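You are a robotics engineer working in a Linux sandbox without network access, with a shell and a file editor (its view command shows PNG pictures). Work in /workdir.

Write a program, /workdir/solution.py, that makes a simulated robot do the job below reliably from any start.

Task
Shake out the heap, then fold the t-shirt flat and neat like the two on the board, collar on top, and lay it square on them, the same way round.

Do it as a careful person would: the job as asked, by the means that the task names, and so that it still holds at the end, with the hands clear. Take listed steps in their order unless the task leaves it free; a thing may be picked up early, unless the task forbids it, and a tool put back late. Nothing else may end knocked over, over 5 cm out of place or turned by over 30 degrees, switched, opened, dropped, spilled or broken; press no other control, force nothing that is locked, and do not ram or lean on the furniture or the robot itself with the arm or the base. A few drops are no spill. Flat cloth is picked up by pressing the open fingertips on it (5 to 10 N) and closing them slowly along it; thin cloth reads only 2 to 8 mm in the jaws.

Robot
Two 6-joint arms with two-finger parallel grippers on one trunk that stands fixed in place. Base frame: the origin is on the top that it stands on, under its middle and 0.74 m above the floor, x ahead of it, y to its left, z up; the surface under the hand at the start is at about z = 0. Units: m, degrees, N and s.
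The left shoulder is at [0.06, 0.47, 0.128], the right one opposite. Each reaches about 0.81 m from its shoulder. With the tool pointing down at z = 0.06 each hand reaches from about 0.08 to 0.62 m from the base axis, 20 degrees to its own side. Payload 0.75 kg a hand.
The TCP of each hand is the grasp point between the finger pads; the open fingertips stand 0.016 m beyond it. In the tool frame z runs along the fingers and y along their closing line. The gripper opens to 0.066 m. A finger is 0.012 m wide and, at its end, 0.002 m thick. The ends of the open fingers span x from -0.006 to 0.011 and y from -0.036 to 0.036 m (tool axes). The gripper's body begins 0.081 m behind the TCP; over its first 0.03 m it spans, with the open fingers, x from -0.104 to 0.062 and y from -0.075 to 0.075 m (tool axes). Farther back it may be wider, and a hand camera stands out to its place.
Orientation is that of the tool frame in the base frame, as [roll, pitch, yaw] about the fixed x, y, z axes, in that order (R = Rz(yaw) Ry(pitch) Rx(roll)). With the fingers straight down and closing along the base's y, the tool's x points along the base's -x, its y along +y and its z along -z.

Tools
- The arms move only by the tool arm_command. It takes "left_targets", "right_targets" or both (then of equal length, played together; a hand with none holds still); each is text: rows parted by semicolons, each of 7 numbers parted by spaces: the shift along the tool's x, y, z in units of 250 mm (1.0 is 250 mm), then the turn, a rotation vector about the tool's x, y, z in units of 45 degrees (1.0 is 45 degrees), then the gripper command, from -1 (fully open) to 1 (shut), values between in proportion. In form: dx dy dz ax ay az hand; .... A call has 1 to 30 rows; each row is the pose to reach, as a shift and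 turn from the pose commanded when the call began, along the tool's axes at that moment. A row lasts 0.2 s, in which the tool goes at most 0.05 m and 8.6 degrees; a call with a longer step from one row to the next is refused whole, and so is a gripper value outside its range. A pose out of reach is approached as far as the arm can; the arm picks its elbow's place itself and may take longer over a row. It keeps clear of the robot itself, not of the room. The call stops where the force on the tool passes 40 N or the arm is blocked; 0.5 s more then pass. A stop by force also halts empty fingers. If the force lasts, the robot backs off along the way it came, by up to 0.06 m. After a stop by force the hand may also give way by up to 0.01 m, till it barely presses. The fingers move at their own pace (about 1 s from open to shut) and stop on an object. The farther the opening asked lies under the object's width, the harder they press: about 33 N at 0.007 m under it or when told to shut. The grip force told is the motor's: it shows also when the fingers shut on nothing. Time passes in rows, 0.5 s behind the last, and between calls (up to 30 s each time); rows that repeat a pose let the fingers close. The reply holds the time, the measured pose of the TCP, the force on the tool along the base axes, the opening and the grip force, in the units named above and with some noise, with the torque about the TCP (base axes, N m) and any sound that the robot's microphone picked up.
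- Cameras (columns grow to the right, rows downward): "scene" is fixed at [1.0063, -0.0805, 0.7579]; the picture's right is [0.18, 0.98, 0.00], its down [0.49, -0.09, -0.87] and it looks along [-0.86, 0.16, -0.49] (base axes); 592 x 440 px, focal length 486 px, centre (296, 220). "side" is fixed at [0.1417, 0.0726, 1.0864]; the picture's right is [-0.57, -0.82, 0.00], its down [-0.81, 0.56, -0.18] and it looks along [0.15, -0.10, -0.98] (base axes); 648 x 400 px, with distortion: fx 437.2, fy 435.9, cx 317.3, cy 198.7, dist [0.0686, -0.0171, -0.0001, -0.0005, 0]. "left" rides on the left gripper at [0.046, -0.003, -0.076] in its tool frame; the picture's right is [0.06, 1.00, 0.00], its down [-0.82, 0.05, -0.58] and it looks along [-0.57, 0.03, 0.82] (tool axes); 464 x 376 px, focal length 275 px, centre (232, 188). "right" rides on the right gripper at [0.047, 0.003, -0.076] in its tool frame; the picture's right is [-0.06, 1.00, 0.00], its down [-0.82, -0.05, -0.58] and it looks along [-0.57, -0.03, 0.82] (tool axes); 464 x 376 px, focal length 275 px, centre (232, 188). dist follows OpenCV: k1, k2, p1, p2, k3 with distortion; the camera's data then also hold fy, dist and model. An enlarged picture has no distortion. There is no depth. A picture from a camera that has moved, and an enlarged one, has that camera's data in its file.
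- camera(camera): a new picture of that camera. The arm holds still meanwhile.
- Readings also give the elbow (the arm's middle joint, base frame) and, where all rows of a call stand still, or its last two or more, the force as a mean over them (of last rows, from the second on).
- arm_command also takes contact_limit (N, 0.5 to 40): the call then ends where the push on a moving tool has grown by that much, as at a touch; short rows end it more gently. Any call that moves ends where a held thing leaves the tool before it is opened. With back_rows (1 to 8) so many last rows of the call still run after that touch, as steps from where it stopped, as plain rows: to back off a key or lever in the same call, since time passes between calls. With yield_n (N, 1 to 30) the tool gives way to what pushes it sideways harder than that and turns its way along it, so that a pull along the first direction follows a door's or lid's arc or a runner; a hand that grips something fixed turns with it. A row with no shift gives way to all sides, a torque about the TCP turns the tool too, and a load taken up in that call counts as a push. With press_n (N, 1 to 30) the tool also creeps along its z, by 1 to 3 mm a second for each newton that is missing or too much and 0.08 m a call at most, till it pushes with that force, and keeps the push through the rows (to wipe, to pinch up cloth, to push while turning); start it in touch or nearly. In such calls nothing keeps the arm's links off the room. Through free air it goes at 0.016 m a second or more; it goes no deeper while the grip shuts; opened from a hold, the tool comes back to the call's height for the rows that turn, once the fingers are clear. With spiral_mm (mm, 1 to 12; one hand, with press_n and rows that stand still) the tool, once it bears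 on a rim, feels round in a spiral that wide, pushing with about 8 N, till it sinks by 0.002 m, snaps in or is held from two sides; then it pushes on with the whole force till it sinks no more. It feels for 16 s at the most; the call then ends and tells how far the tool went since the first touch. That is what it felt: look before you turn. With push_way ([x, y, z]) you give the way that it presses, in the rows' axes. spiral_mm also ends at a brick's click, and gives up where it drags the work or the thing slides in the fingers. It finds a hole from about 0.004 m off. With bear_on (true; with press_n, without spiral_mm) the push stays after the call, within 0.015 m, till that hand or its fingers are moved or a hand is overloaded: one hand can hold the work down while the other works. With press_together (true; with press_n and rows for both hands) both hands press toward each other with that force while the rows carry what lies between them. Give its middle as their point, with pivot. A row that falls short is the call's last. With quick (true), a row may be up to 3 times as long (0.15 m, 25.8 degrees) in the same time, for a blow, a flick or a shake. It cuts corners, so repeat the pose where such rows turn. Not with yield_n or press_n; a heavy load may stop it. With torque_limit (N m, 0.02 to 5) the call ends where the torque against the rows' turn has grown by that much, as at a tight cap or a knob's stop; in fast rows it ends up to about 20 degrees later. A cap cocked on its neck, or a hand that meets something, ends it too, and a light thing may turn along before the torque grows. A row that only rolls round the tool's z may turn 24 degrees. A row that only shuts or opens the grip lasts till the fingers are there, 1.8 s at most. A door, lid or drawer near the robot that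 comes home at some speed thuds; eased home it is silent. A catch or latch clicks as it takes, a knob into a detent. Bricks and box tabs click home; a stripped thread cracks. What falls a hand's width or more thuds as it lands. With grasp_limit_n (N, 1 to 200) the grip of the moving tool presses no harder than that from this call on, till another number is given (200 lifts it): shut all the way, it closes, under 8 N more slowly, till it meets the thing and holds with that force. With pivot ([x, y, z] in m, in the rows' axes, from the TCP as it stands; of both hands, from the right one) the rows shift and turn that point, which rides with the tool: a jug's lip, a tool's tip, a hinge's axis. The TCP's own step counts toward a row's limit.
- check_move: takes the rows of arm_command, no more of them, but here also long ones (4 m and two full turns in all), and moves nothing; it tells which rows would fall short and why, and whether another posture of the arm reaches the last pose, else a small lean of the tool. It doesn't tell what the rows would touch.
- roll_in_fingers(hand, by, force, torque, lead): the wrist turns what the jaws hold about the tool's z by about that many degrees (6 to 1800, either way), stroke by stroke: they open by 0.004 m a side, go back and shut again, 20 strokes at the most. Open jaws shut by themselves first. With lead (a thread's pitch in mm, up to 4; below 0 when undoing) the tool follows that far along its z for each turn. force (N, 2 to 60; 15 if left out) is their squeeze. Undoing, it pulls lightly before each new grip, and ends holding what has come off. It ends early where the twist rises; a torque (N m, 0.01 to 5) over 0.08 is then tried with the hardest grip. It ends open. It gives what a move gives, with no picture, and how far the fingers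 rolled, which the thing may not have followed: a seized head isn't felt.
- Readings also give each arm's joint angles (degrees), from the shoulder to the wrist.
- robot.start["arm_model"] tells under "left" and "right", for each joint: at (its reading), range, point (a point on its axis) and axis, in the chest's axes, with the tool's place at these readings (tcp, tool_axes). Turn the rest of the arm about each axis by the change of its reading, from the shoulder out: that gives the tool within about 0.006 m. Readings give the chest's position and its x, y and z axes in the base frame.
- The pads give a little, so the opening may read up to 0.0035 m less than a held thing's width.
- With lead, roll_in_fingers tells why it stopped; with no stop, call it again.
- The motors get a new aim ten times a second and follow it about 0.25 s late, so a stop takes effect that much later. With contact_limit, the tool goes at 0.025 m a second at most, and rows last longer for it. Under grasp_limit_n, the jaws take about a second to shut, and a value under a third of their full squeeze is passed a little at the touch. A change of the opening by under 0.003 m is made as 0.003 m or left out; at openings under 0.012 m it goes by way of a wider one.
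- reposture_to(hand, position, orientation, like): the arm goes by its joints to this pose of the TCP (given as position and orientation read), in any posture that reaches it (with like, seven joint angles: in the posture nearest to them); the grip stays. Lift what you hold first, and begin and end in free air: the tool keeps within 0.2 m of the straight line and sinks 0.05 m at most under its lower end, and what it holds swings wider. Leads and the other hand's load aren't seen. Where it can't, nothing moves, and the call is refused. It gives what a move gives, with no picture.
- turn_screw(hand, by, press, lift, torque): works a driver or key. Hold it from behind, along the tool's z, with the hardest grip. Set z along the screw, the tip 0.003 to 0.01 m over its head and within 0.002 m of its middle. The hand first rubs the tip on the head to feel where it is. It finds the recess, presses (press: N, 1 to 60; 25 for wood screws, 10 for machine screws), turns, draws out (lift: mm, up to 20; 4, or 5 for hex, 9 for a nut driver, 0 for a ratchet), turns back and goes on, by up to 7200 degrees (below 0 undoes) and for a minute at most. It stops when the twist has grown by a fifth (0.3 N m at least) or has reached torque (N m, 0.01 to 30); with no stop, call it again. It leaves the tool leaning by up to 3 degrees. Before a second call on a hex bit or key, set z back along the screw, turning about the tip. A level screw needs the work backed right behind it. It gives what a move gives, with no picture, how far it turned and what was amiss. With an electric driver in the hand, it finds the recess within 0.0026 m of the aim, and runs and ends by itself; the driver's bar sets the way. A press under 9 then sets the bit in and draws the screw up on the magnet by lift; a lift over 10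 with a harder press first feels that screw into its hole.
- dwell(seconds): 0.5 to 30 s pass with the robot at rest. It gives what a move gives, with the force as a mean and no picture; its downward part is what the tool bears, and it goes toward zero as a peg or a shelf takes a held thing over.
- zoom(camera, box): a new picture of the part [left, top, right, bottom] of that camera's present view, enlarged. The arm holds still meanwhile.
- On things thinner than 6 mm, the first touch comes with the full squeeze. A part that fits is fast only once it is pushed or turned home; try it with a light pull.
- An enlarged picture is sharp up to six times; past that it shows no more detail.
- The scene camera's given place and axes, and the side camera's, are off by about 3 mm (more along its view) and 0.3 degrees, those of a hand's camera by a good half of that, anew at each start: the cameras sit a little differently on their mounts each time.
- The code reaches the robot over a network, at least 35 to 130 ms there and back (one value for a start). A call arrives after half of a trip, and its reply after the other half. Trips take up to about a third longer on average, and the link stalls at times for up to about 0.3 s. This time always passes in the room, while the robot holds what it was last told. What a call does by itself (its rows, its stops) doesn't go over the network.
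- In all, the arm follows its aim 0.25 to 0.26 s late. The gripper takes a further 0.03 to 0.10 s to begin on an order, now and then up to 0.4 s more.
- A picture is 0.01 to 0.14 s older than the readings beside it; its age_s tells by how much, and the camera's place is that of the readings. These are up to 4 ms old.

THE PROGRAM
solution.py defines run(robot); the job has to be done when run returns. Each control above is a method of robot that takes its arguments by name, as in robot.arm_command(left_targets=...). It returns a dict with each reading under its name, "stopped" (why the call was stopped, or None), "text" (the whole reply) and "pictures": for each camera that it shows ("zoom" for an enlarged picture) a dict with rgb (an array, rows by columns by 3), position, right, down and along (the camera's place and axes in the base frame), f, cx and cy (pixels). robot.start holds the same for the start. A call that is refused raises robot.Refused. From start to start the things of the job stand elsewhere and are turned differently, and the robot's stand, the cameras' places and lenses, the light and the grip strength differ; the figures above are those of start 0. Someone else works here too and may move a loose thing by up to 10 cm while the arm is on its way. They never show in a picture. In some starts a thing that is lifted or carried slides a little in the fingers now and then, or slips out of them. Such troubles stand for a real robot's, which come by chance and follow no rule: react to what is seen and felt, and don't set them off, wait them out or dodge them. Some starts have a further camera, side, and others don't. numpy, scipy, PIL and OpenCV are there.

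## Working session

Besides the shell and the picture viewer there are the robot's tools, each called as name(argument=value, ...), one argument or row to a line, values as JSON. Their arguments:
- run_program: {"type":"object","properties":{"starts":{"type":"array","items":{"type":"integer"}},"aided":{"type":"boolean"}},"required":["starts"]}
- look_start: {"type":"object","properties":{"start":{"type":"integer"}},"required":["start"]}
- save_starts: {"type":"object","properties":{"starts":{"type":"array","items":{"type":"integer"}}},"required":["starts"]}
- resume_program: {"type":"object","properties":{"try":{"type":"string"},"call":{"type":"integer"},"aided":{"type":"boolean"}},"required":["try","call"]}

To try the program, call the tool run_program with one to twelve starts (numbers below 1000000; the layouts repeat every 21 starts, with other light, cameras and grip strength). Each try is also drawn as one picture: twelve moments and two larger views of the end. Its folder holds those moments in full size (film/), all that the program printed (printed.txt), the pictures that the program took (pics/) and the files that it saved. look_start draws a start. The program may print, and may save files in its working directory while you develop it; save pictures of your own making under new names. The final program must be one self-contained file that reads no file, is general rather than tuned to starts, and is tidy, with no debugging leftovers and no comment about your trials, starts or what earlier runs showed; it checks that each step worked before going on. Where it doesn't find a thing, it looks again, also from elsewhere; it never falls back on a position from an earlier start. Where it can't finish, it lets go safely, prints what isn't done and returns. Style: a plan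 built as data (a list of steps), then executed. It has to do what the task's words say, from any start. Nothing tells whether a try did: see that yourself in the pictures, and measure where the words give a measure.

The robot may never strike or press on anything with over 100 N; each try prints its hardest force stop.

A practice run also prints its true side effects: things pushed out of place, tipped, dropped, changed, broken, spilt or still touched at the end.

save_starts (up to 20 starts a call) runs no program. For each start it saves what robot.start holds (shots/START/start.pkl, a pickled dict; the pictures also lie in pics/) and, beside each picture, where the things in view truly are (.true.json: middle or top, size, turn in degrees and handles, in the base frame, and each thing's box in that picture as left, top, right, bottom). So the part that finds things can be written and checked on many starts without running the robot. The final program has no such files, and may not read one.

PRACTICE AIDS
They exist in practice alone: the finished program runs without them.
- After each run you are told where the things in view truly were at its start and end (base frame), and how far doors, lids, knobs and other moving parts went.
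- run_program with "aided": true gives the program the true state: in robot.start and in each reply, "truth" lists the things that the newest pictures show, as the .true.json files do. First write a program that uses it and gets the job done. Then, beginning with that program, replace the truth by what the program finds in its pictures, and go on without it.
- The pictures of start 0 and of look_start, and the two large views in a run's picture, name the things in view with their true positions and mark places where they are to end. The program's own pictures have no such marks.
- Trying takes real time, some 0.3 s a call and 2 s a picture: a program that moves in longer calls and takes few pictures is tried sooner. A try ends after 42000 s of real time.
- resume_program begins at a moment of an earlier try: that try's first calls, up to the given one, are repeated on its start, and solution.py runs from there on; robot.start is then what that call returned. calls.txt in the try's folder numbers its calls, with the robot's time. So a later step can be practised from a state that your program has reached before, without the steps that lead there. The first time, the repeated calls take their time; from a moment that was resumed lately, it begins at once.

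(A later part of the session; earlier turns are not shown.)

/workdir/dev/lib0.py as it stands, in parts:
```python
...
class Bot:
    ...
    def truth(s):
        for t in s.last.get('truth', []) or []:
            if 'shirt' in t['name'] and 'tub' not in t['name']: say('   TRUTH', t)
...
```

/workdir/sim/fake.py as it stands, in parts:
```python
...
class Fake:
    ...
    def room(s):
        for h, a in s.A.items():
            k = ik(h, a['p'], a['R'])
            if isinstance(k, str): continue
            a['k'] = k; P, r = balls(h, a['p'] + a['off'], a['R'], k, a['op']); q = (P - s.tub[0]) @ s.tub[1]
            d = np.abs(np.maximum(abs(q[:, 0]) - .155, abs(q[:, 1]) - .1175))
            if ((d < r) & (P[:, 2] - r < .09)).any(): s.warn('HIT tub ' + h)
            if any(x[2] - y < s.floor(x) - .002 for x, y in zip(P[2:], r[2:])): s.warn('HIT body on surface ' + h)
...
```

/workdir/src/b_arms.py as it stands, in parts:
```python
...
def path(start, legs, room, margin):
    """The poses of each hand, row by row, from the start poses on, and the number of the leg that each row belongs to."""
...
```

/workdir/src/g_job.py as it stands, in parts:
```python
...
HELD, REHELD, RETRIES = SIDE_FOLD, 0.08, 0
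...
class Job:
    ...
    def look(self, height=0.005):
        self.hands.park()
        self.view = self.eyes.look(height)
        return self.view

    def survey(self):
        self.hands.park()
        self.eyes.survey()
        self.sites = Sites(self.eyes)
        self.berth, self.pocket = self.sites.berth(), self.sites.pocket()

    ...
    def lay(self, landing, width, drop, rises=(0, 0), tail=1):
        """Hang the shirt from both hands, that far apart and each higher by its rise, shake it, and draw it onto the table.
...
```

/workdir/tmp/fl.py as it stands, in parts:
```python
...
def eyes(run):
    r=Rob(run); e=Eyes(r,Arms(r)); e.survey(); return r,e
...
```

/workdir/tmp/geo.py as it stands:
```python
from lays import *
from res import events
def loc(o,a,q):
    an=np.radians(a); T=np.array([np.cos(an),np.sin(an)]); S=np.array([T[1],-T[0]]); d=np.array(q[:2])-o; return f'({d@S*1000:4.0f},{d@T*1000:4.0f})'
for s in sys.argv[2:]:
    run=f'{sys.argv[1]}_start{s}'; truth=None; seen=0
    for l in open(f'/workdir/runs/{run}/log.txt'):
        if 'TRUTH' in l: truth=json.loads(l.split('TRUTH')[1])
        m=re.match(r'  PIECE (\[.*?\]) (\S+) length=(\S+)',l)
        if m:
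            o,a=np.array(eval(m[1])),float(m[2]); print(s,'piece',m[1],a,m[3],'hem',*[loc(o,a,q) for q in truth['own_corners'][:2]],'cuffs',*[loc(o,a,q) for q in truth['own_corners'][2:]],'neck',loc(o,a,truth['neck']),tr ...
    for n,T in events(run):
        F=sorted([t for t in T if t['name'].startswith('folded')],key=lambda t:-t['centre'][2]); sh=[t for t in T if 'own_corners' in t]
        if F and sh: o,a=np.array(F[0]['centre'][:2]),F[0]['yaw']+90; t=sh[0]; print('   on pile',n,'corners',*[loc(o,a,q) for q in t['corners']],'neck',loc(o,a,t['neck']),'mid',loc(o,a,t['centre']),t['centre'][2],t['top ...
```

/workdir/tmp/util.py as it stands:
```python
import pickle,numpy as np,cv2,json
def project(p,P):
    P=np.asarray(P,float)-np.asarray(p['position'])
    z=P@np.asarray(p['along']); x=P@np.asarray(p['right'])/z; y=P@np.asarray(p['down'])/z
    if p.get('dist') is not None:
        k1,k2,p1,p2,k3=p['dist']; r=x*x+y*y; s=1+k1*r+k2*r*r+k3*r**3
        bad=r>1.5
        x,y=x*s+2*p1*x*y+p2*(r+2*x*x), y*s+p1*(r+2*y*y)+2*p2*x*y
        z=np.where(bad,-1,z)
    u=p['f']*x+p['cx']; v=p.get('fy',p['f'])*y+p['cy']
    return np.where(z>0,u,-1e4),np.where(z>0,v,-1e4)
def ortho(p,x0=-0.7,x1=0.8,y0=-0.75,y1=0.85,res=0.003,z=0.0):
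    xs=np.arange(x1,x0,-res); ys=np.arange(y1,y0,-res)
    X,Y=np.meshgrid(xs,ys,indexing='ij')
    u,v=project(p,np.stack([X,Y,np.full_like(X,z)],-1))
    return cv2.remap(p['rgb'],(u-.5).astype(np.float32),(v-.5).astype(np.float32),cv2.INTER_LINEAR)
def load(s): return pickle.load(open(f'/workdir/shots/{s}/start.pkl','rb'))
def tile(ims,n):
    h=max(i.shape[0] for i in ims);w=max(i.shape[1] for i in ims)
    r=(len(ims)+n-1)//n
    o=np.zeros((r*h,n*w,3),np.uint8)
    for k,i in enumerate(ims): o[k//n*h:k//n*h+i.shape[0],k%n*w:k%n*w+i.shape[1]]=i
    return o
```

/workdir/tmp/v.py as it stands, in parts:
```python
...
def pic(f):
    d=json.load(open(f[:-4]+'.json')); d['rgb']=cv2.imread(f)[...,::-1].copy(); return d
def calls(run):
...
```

View /workdir/tmp/o.png

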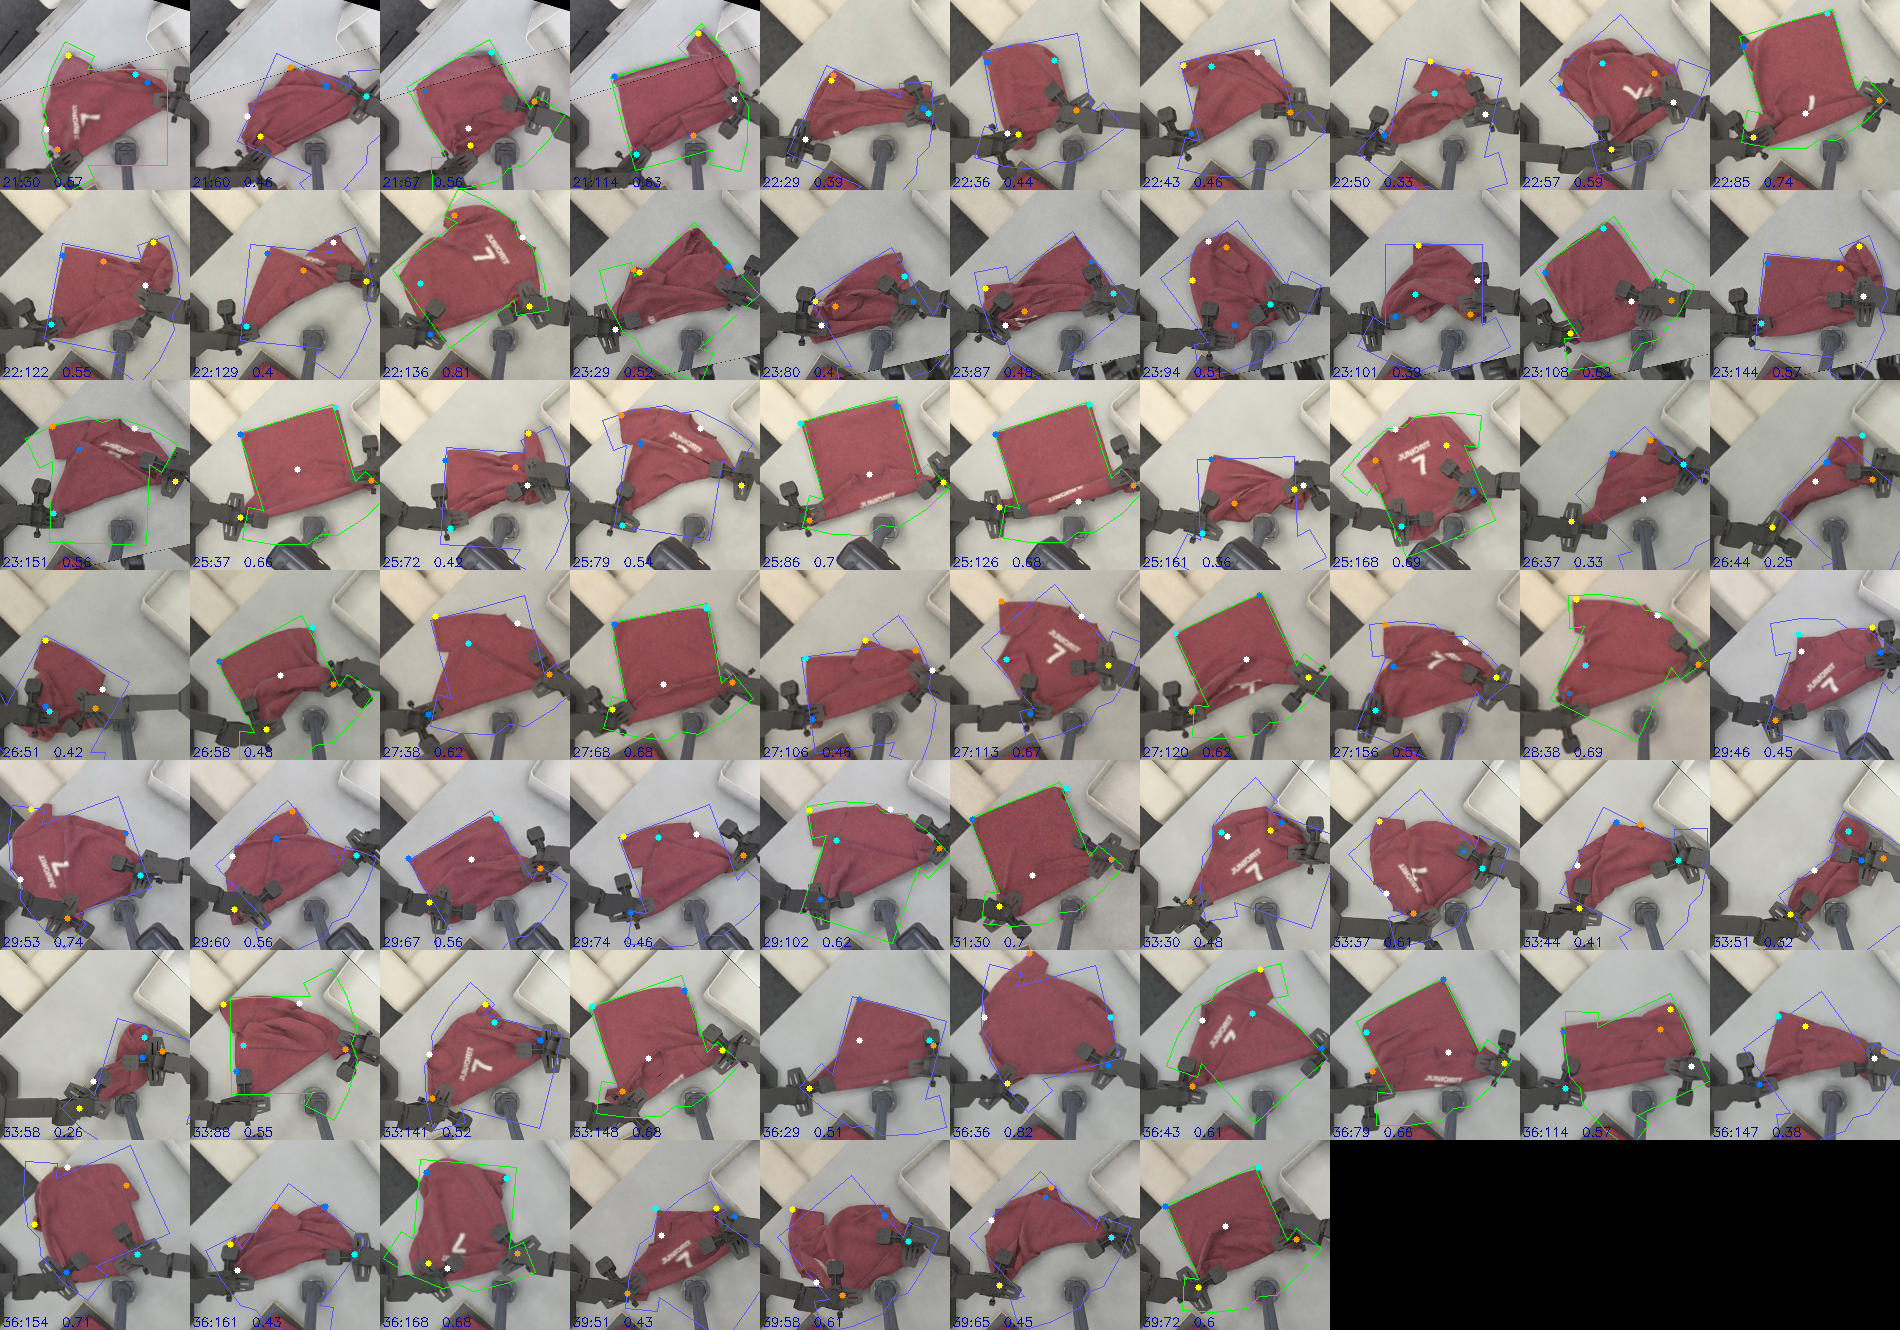

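```bash
cd /workdir/tmp; python v.py 016/21:206,208 016/26:189,191,207,209 016/29:202,204 016/28:148 px=480 n=3 row=0; for s in 21 29 26; do grep TRUTH ../runs/016_start$s/log.txt | tail -60 | grep -o '"top_z": [0-9.]*' | cut -d' ' -f2 | uniq | tr '\n' ' '; echo; done
```

```text
9
0.032 0.47 0.278 0.262 0.261 0.108 0.106 0.105 0.106 0.107 0.104 0.087 0.086 0.085 0.084 0.085 0.084 
0.032 0.029 0.47 0.275 0.263 0.098 0.1 0.099 0.09 0.089 0.09 0.092 0.091 0.09 0.091 
0.04 0.041 0.475 0.278 0.269 0.104 0.123 0.124 0.099 0.1 0.474 0.276 0.26 0.115 0.113 0.098 0.097 0.096 0.095 
```

View /workdir/tmp/o.png

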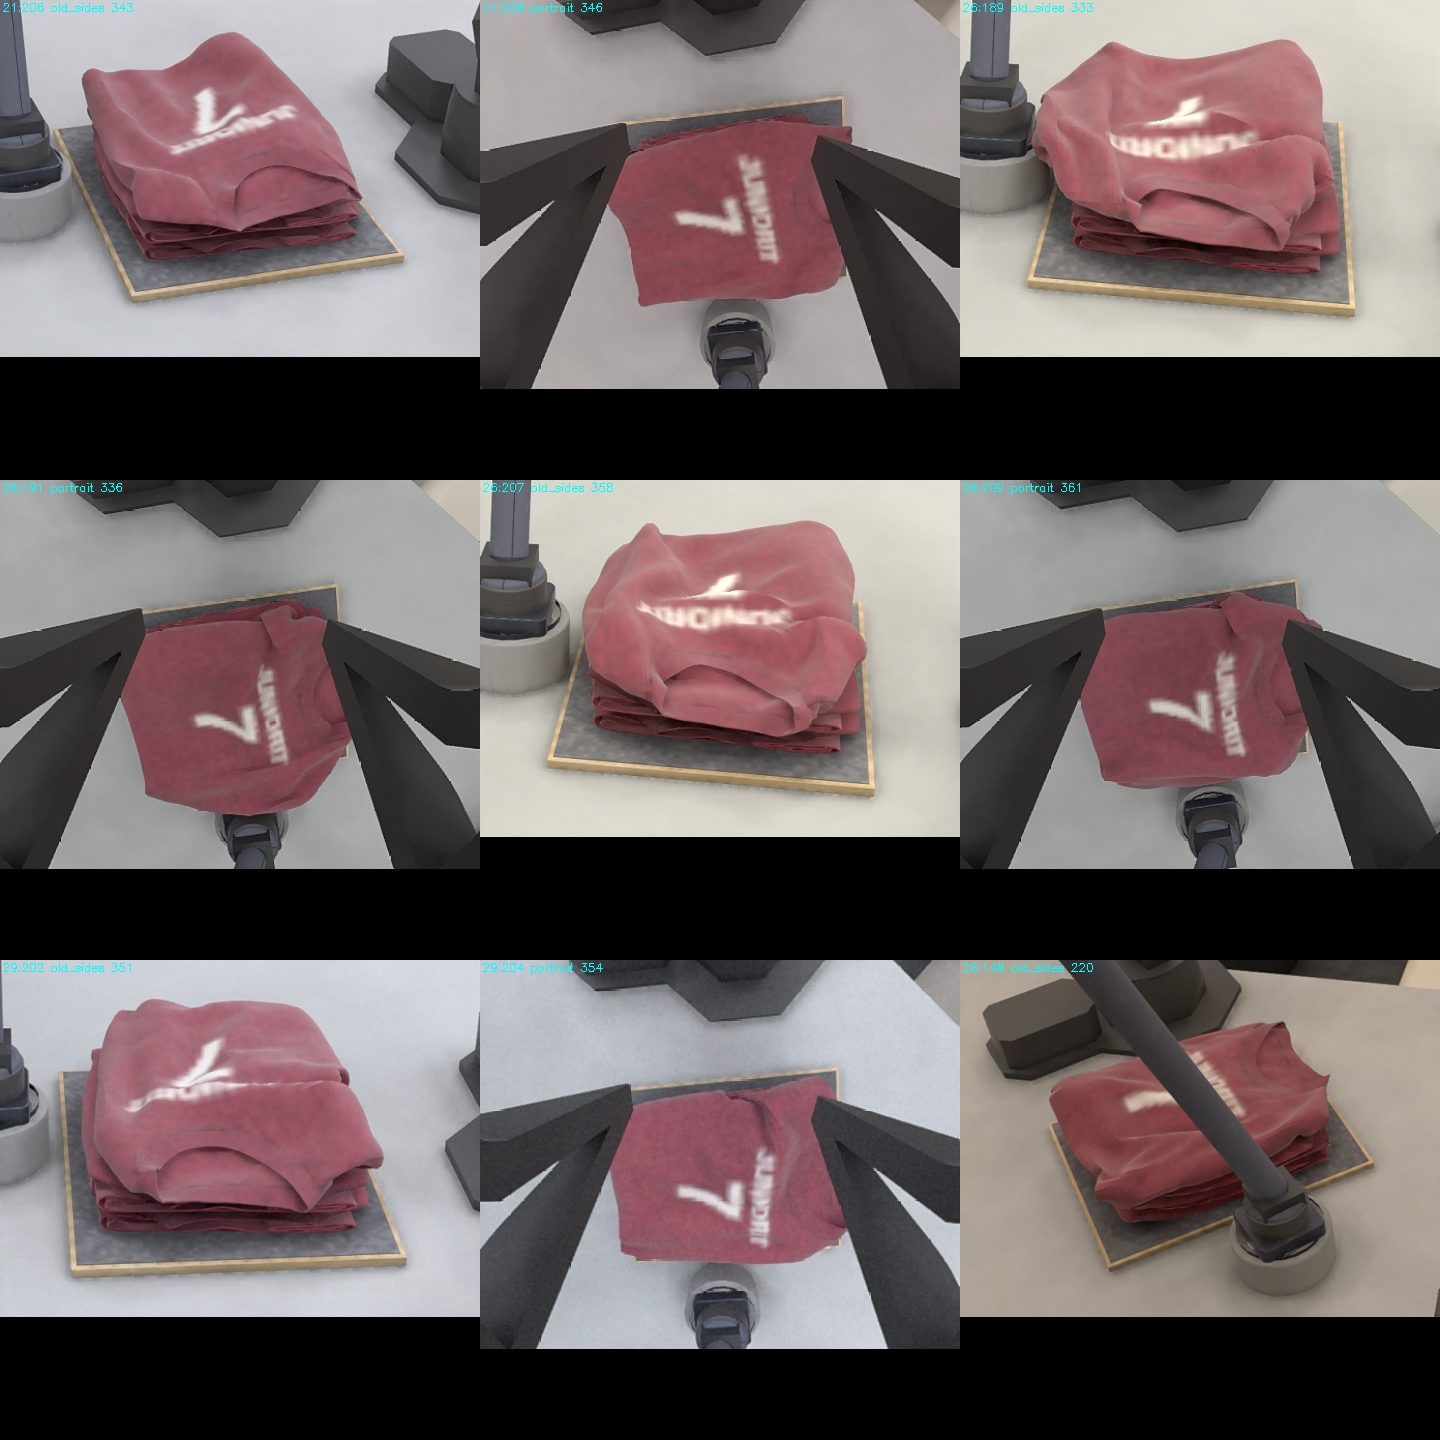

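```bash
cd /workdir/tmp; python v.py 016/29:184,191,194,197 016/26:171,178,181,184 016/21:188,195,198,201 px=440 n=4 row=0
```

```text
12
```

View /workdir/tmp/o.png

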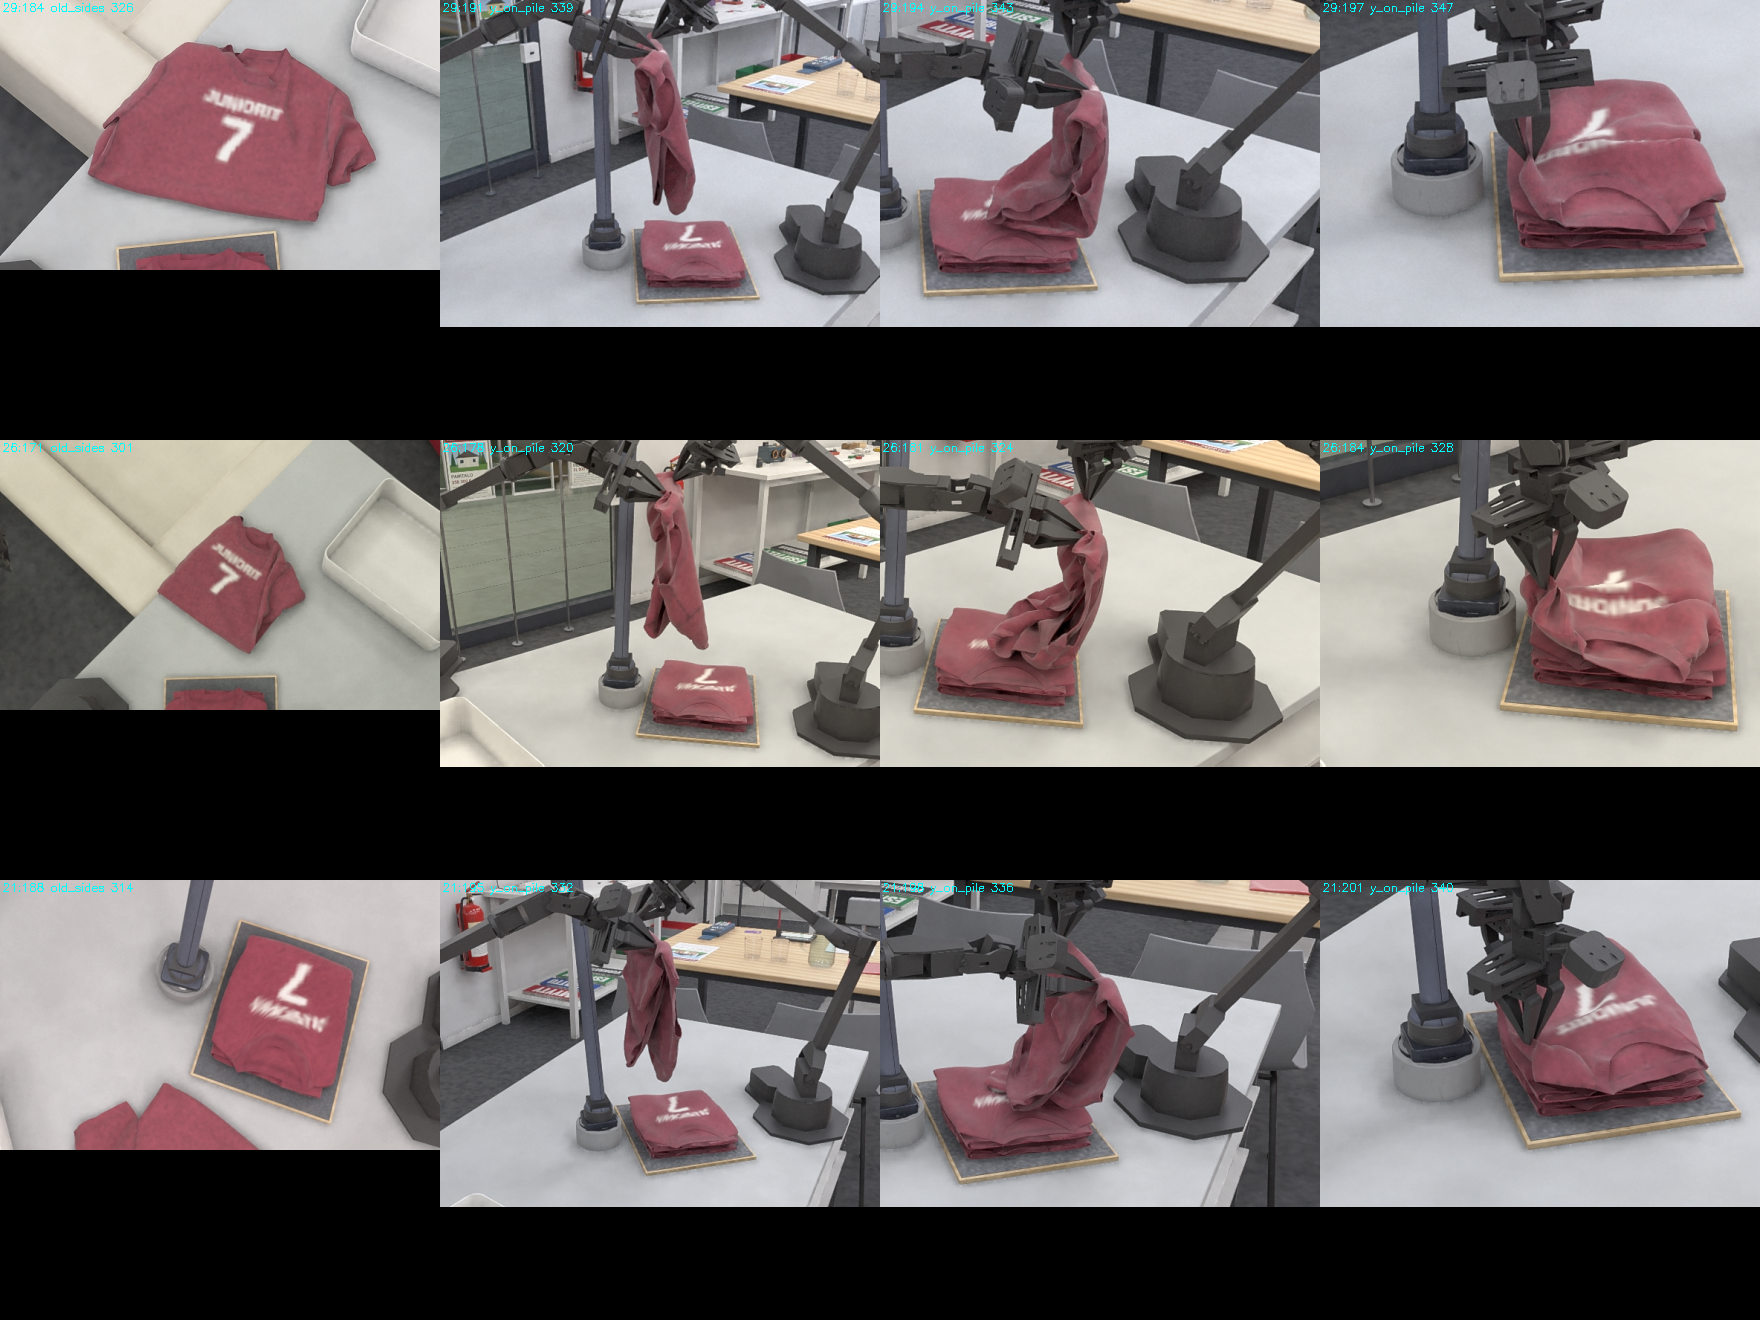

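```bash
cd /workdir
cd tmp; cat > rep.py <<'E'
"""offline replay of saved pictures through src/: Rep(run).at(n) then use .eyes"""
from v import *
cv2.setNumThreads(1)
def build(over={}):
    G={}
    for f in sorted(os.listdir('/workdir/src')):
        if f.endswith('.py'): exec(compile(open('/workdir/src/'+f).read(),f,'exec'),G)
    G.update(over); return G
class Rep:
    def __init__(s,G,run,survey=True):
        s.G,s.run=G,run; s.poses={}; s.aims={}; s.truth={}; cur={h:G['PARK'][h].copy() for h in G['HANDS']}; aim=dict(cur); n=0; s.where={}
        for l in open(f'/workdir/runs/{run}/log.txt'):
            m=re.match(r'\[(\d+) t=([\d.]+) .*?\] (\S+) (\S*)',l)
            if m: n=int(m[1]); s.poses[n]=cur=dict(cur); s.aims[n]=aim=dict(aim); s.where[n]=m[4]
            if 'TRUTH' in l: s.truth[n]=json.loads(l.split('TRUTH')[1])
            m=re.match(r'\s+([lr]) aim=(\[.*?\]) (\[.*?\]) got=(\[.*?\]) (\[.*?\])',l)
            if m: h='left' if m[1]=='l' else 'right'; cur[h]=np.array(eval(m[4])+eval(m[5])+[0]); aim[h]=np.array(eval(m[2])+eval(m[3])+[0])
        if os.path.exists(f'/workdir/runs/{run}/my002_side.png'): s.files={c[0]:(c[1],c[4]) for c in calls(run)}
        else:
            import rv; s.files={c[0]:(c[1],c[4]) for c in rv.calls(run)}
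        s.start={'pictures':{'side':0,'scene':0}}; s.room=[]; s.eyes=G['Eyes'](s,s)
        if survey: s.at(min(s.files)); s.eyes.survey()
    def at(s,n): s.n=n; s.aim=s.aims[n]; return s
    def measured(s,h): return s.poses[s.n][h]
    def camera(s,camera):
        n=next(k for k in sorted(s.files) if k>=s.n and s.files[k][0]==camera); p=pic(s.files[n][1])
        return {'pictures':{camera:{k:(np.array(v) if isinstance(v,list) else v) for k,v in p.items()}}}
E
cat > mkset.py <<'E'
from rep import *
import pickle
G=build(); out=[]
for run in sorted(os.listdir('/workdir/runs')):
    if run[:3] not in sys.argv[2:]: continue
    R=Rep(G,run)
    for n,(cam,f) in R.files.items():
        if cam=='side' and R.where[n].startswith(('spread/look','spread/sight')) and max(R.aims[n][h][2] for h in G['HANDS'])<.1:
            try: v=R.at(n).eyes.look()
            except G['Trouble']: continue
            out.append(dict(run=run,n=n,cloth=v.cloth,bare=v.bare,marks=v.marks,table=v.table,aim=R.aim,got=R.poses[n],truth=R.truth.get(n+1) or R.truth.get(n-1),file=f,room=R.eyes.room.astype('f2')))
pickle.dump(out,open(sys.argv[1],'wb')); print(len(out))
E
grep -h "camera=side" ../runs/008_start7/log.txt | cut -d' ' -f6 | sort | uniq -c; time python mkset.py set1.pkl 008 016
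```

```text
      1 _run_module_as_main/_run_code
      6 has_moved/look/sight
      4 lay/look/sight
      9 look/look/sight
      1 survey/survey/sight
      2 trail/look/sight
67
real	0m12.567s
user	0m11.932s
sys	0m0.732s
```

```bash
cd /workdir; ls; wc -l src/*
```

```text
dev
hist
pics
runs
shots
sim
solution.py
src
src_v1
src_v3
start0
tmp
  156 src/a_base.py
  219 src/b_arms.py
  150 src/c_eyes.py
   88 src/d_shape.py
  214 src/e_hands.py
  190 src/f_board.py
  289 src/g_job.py
 1306 total
```

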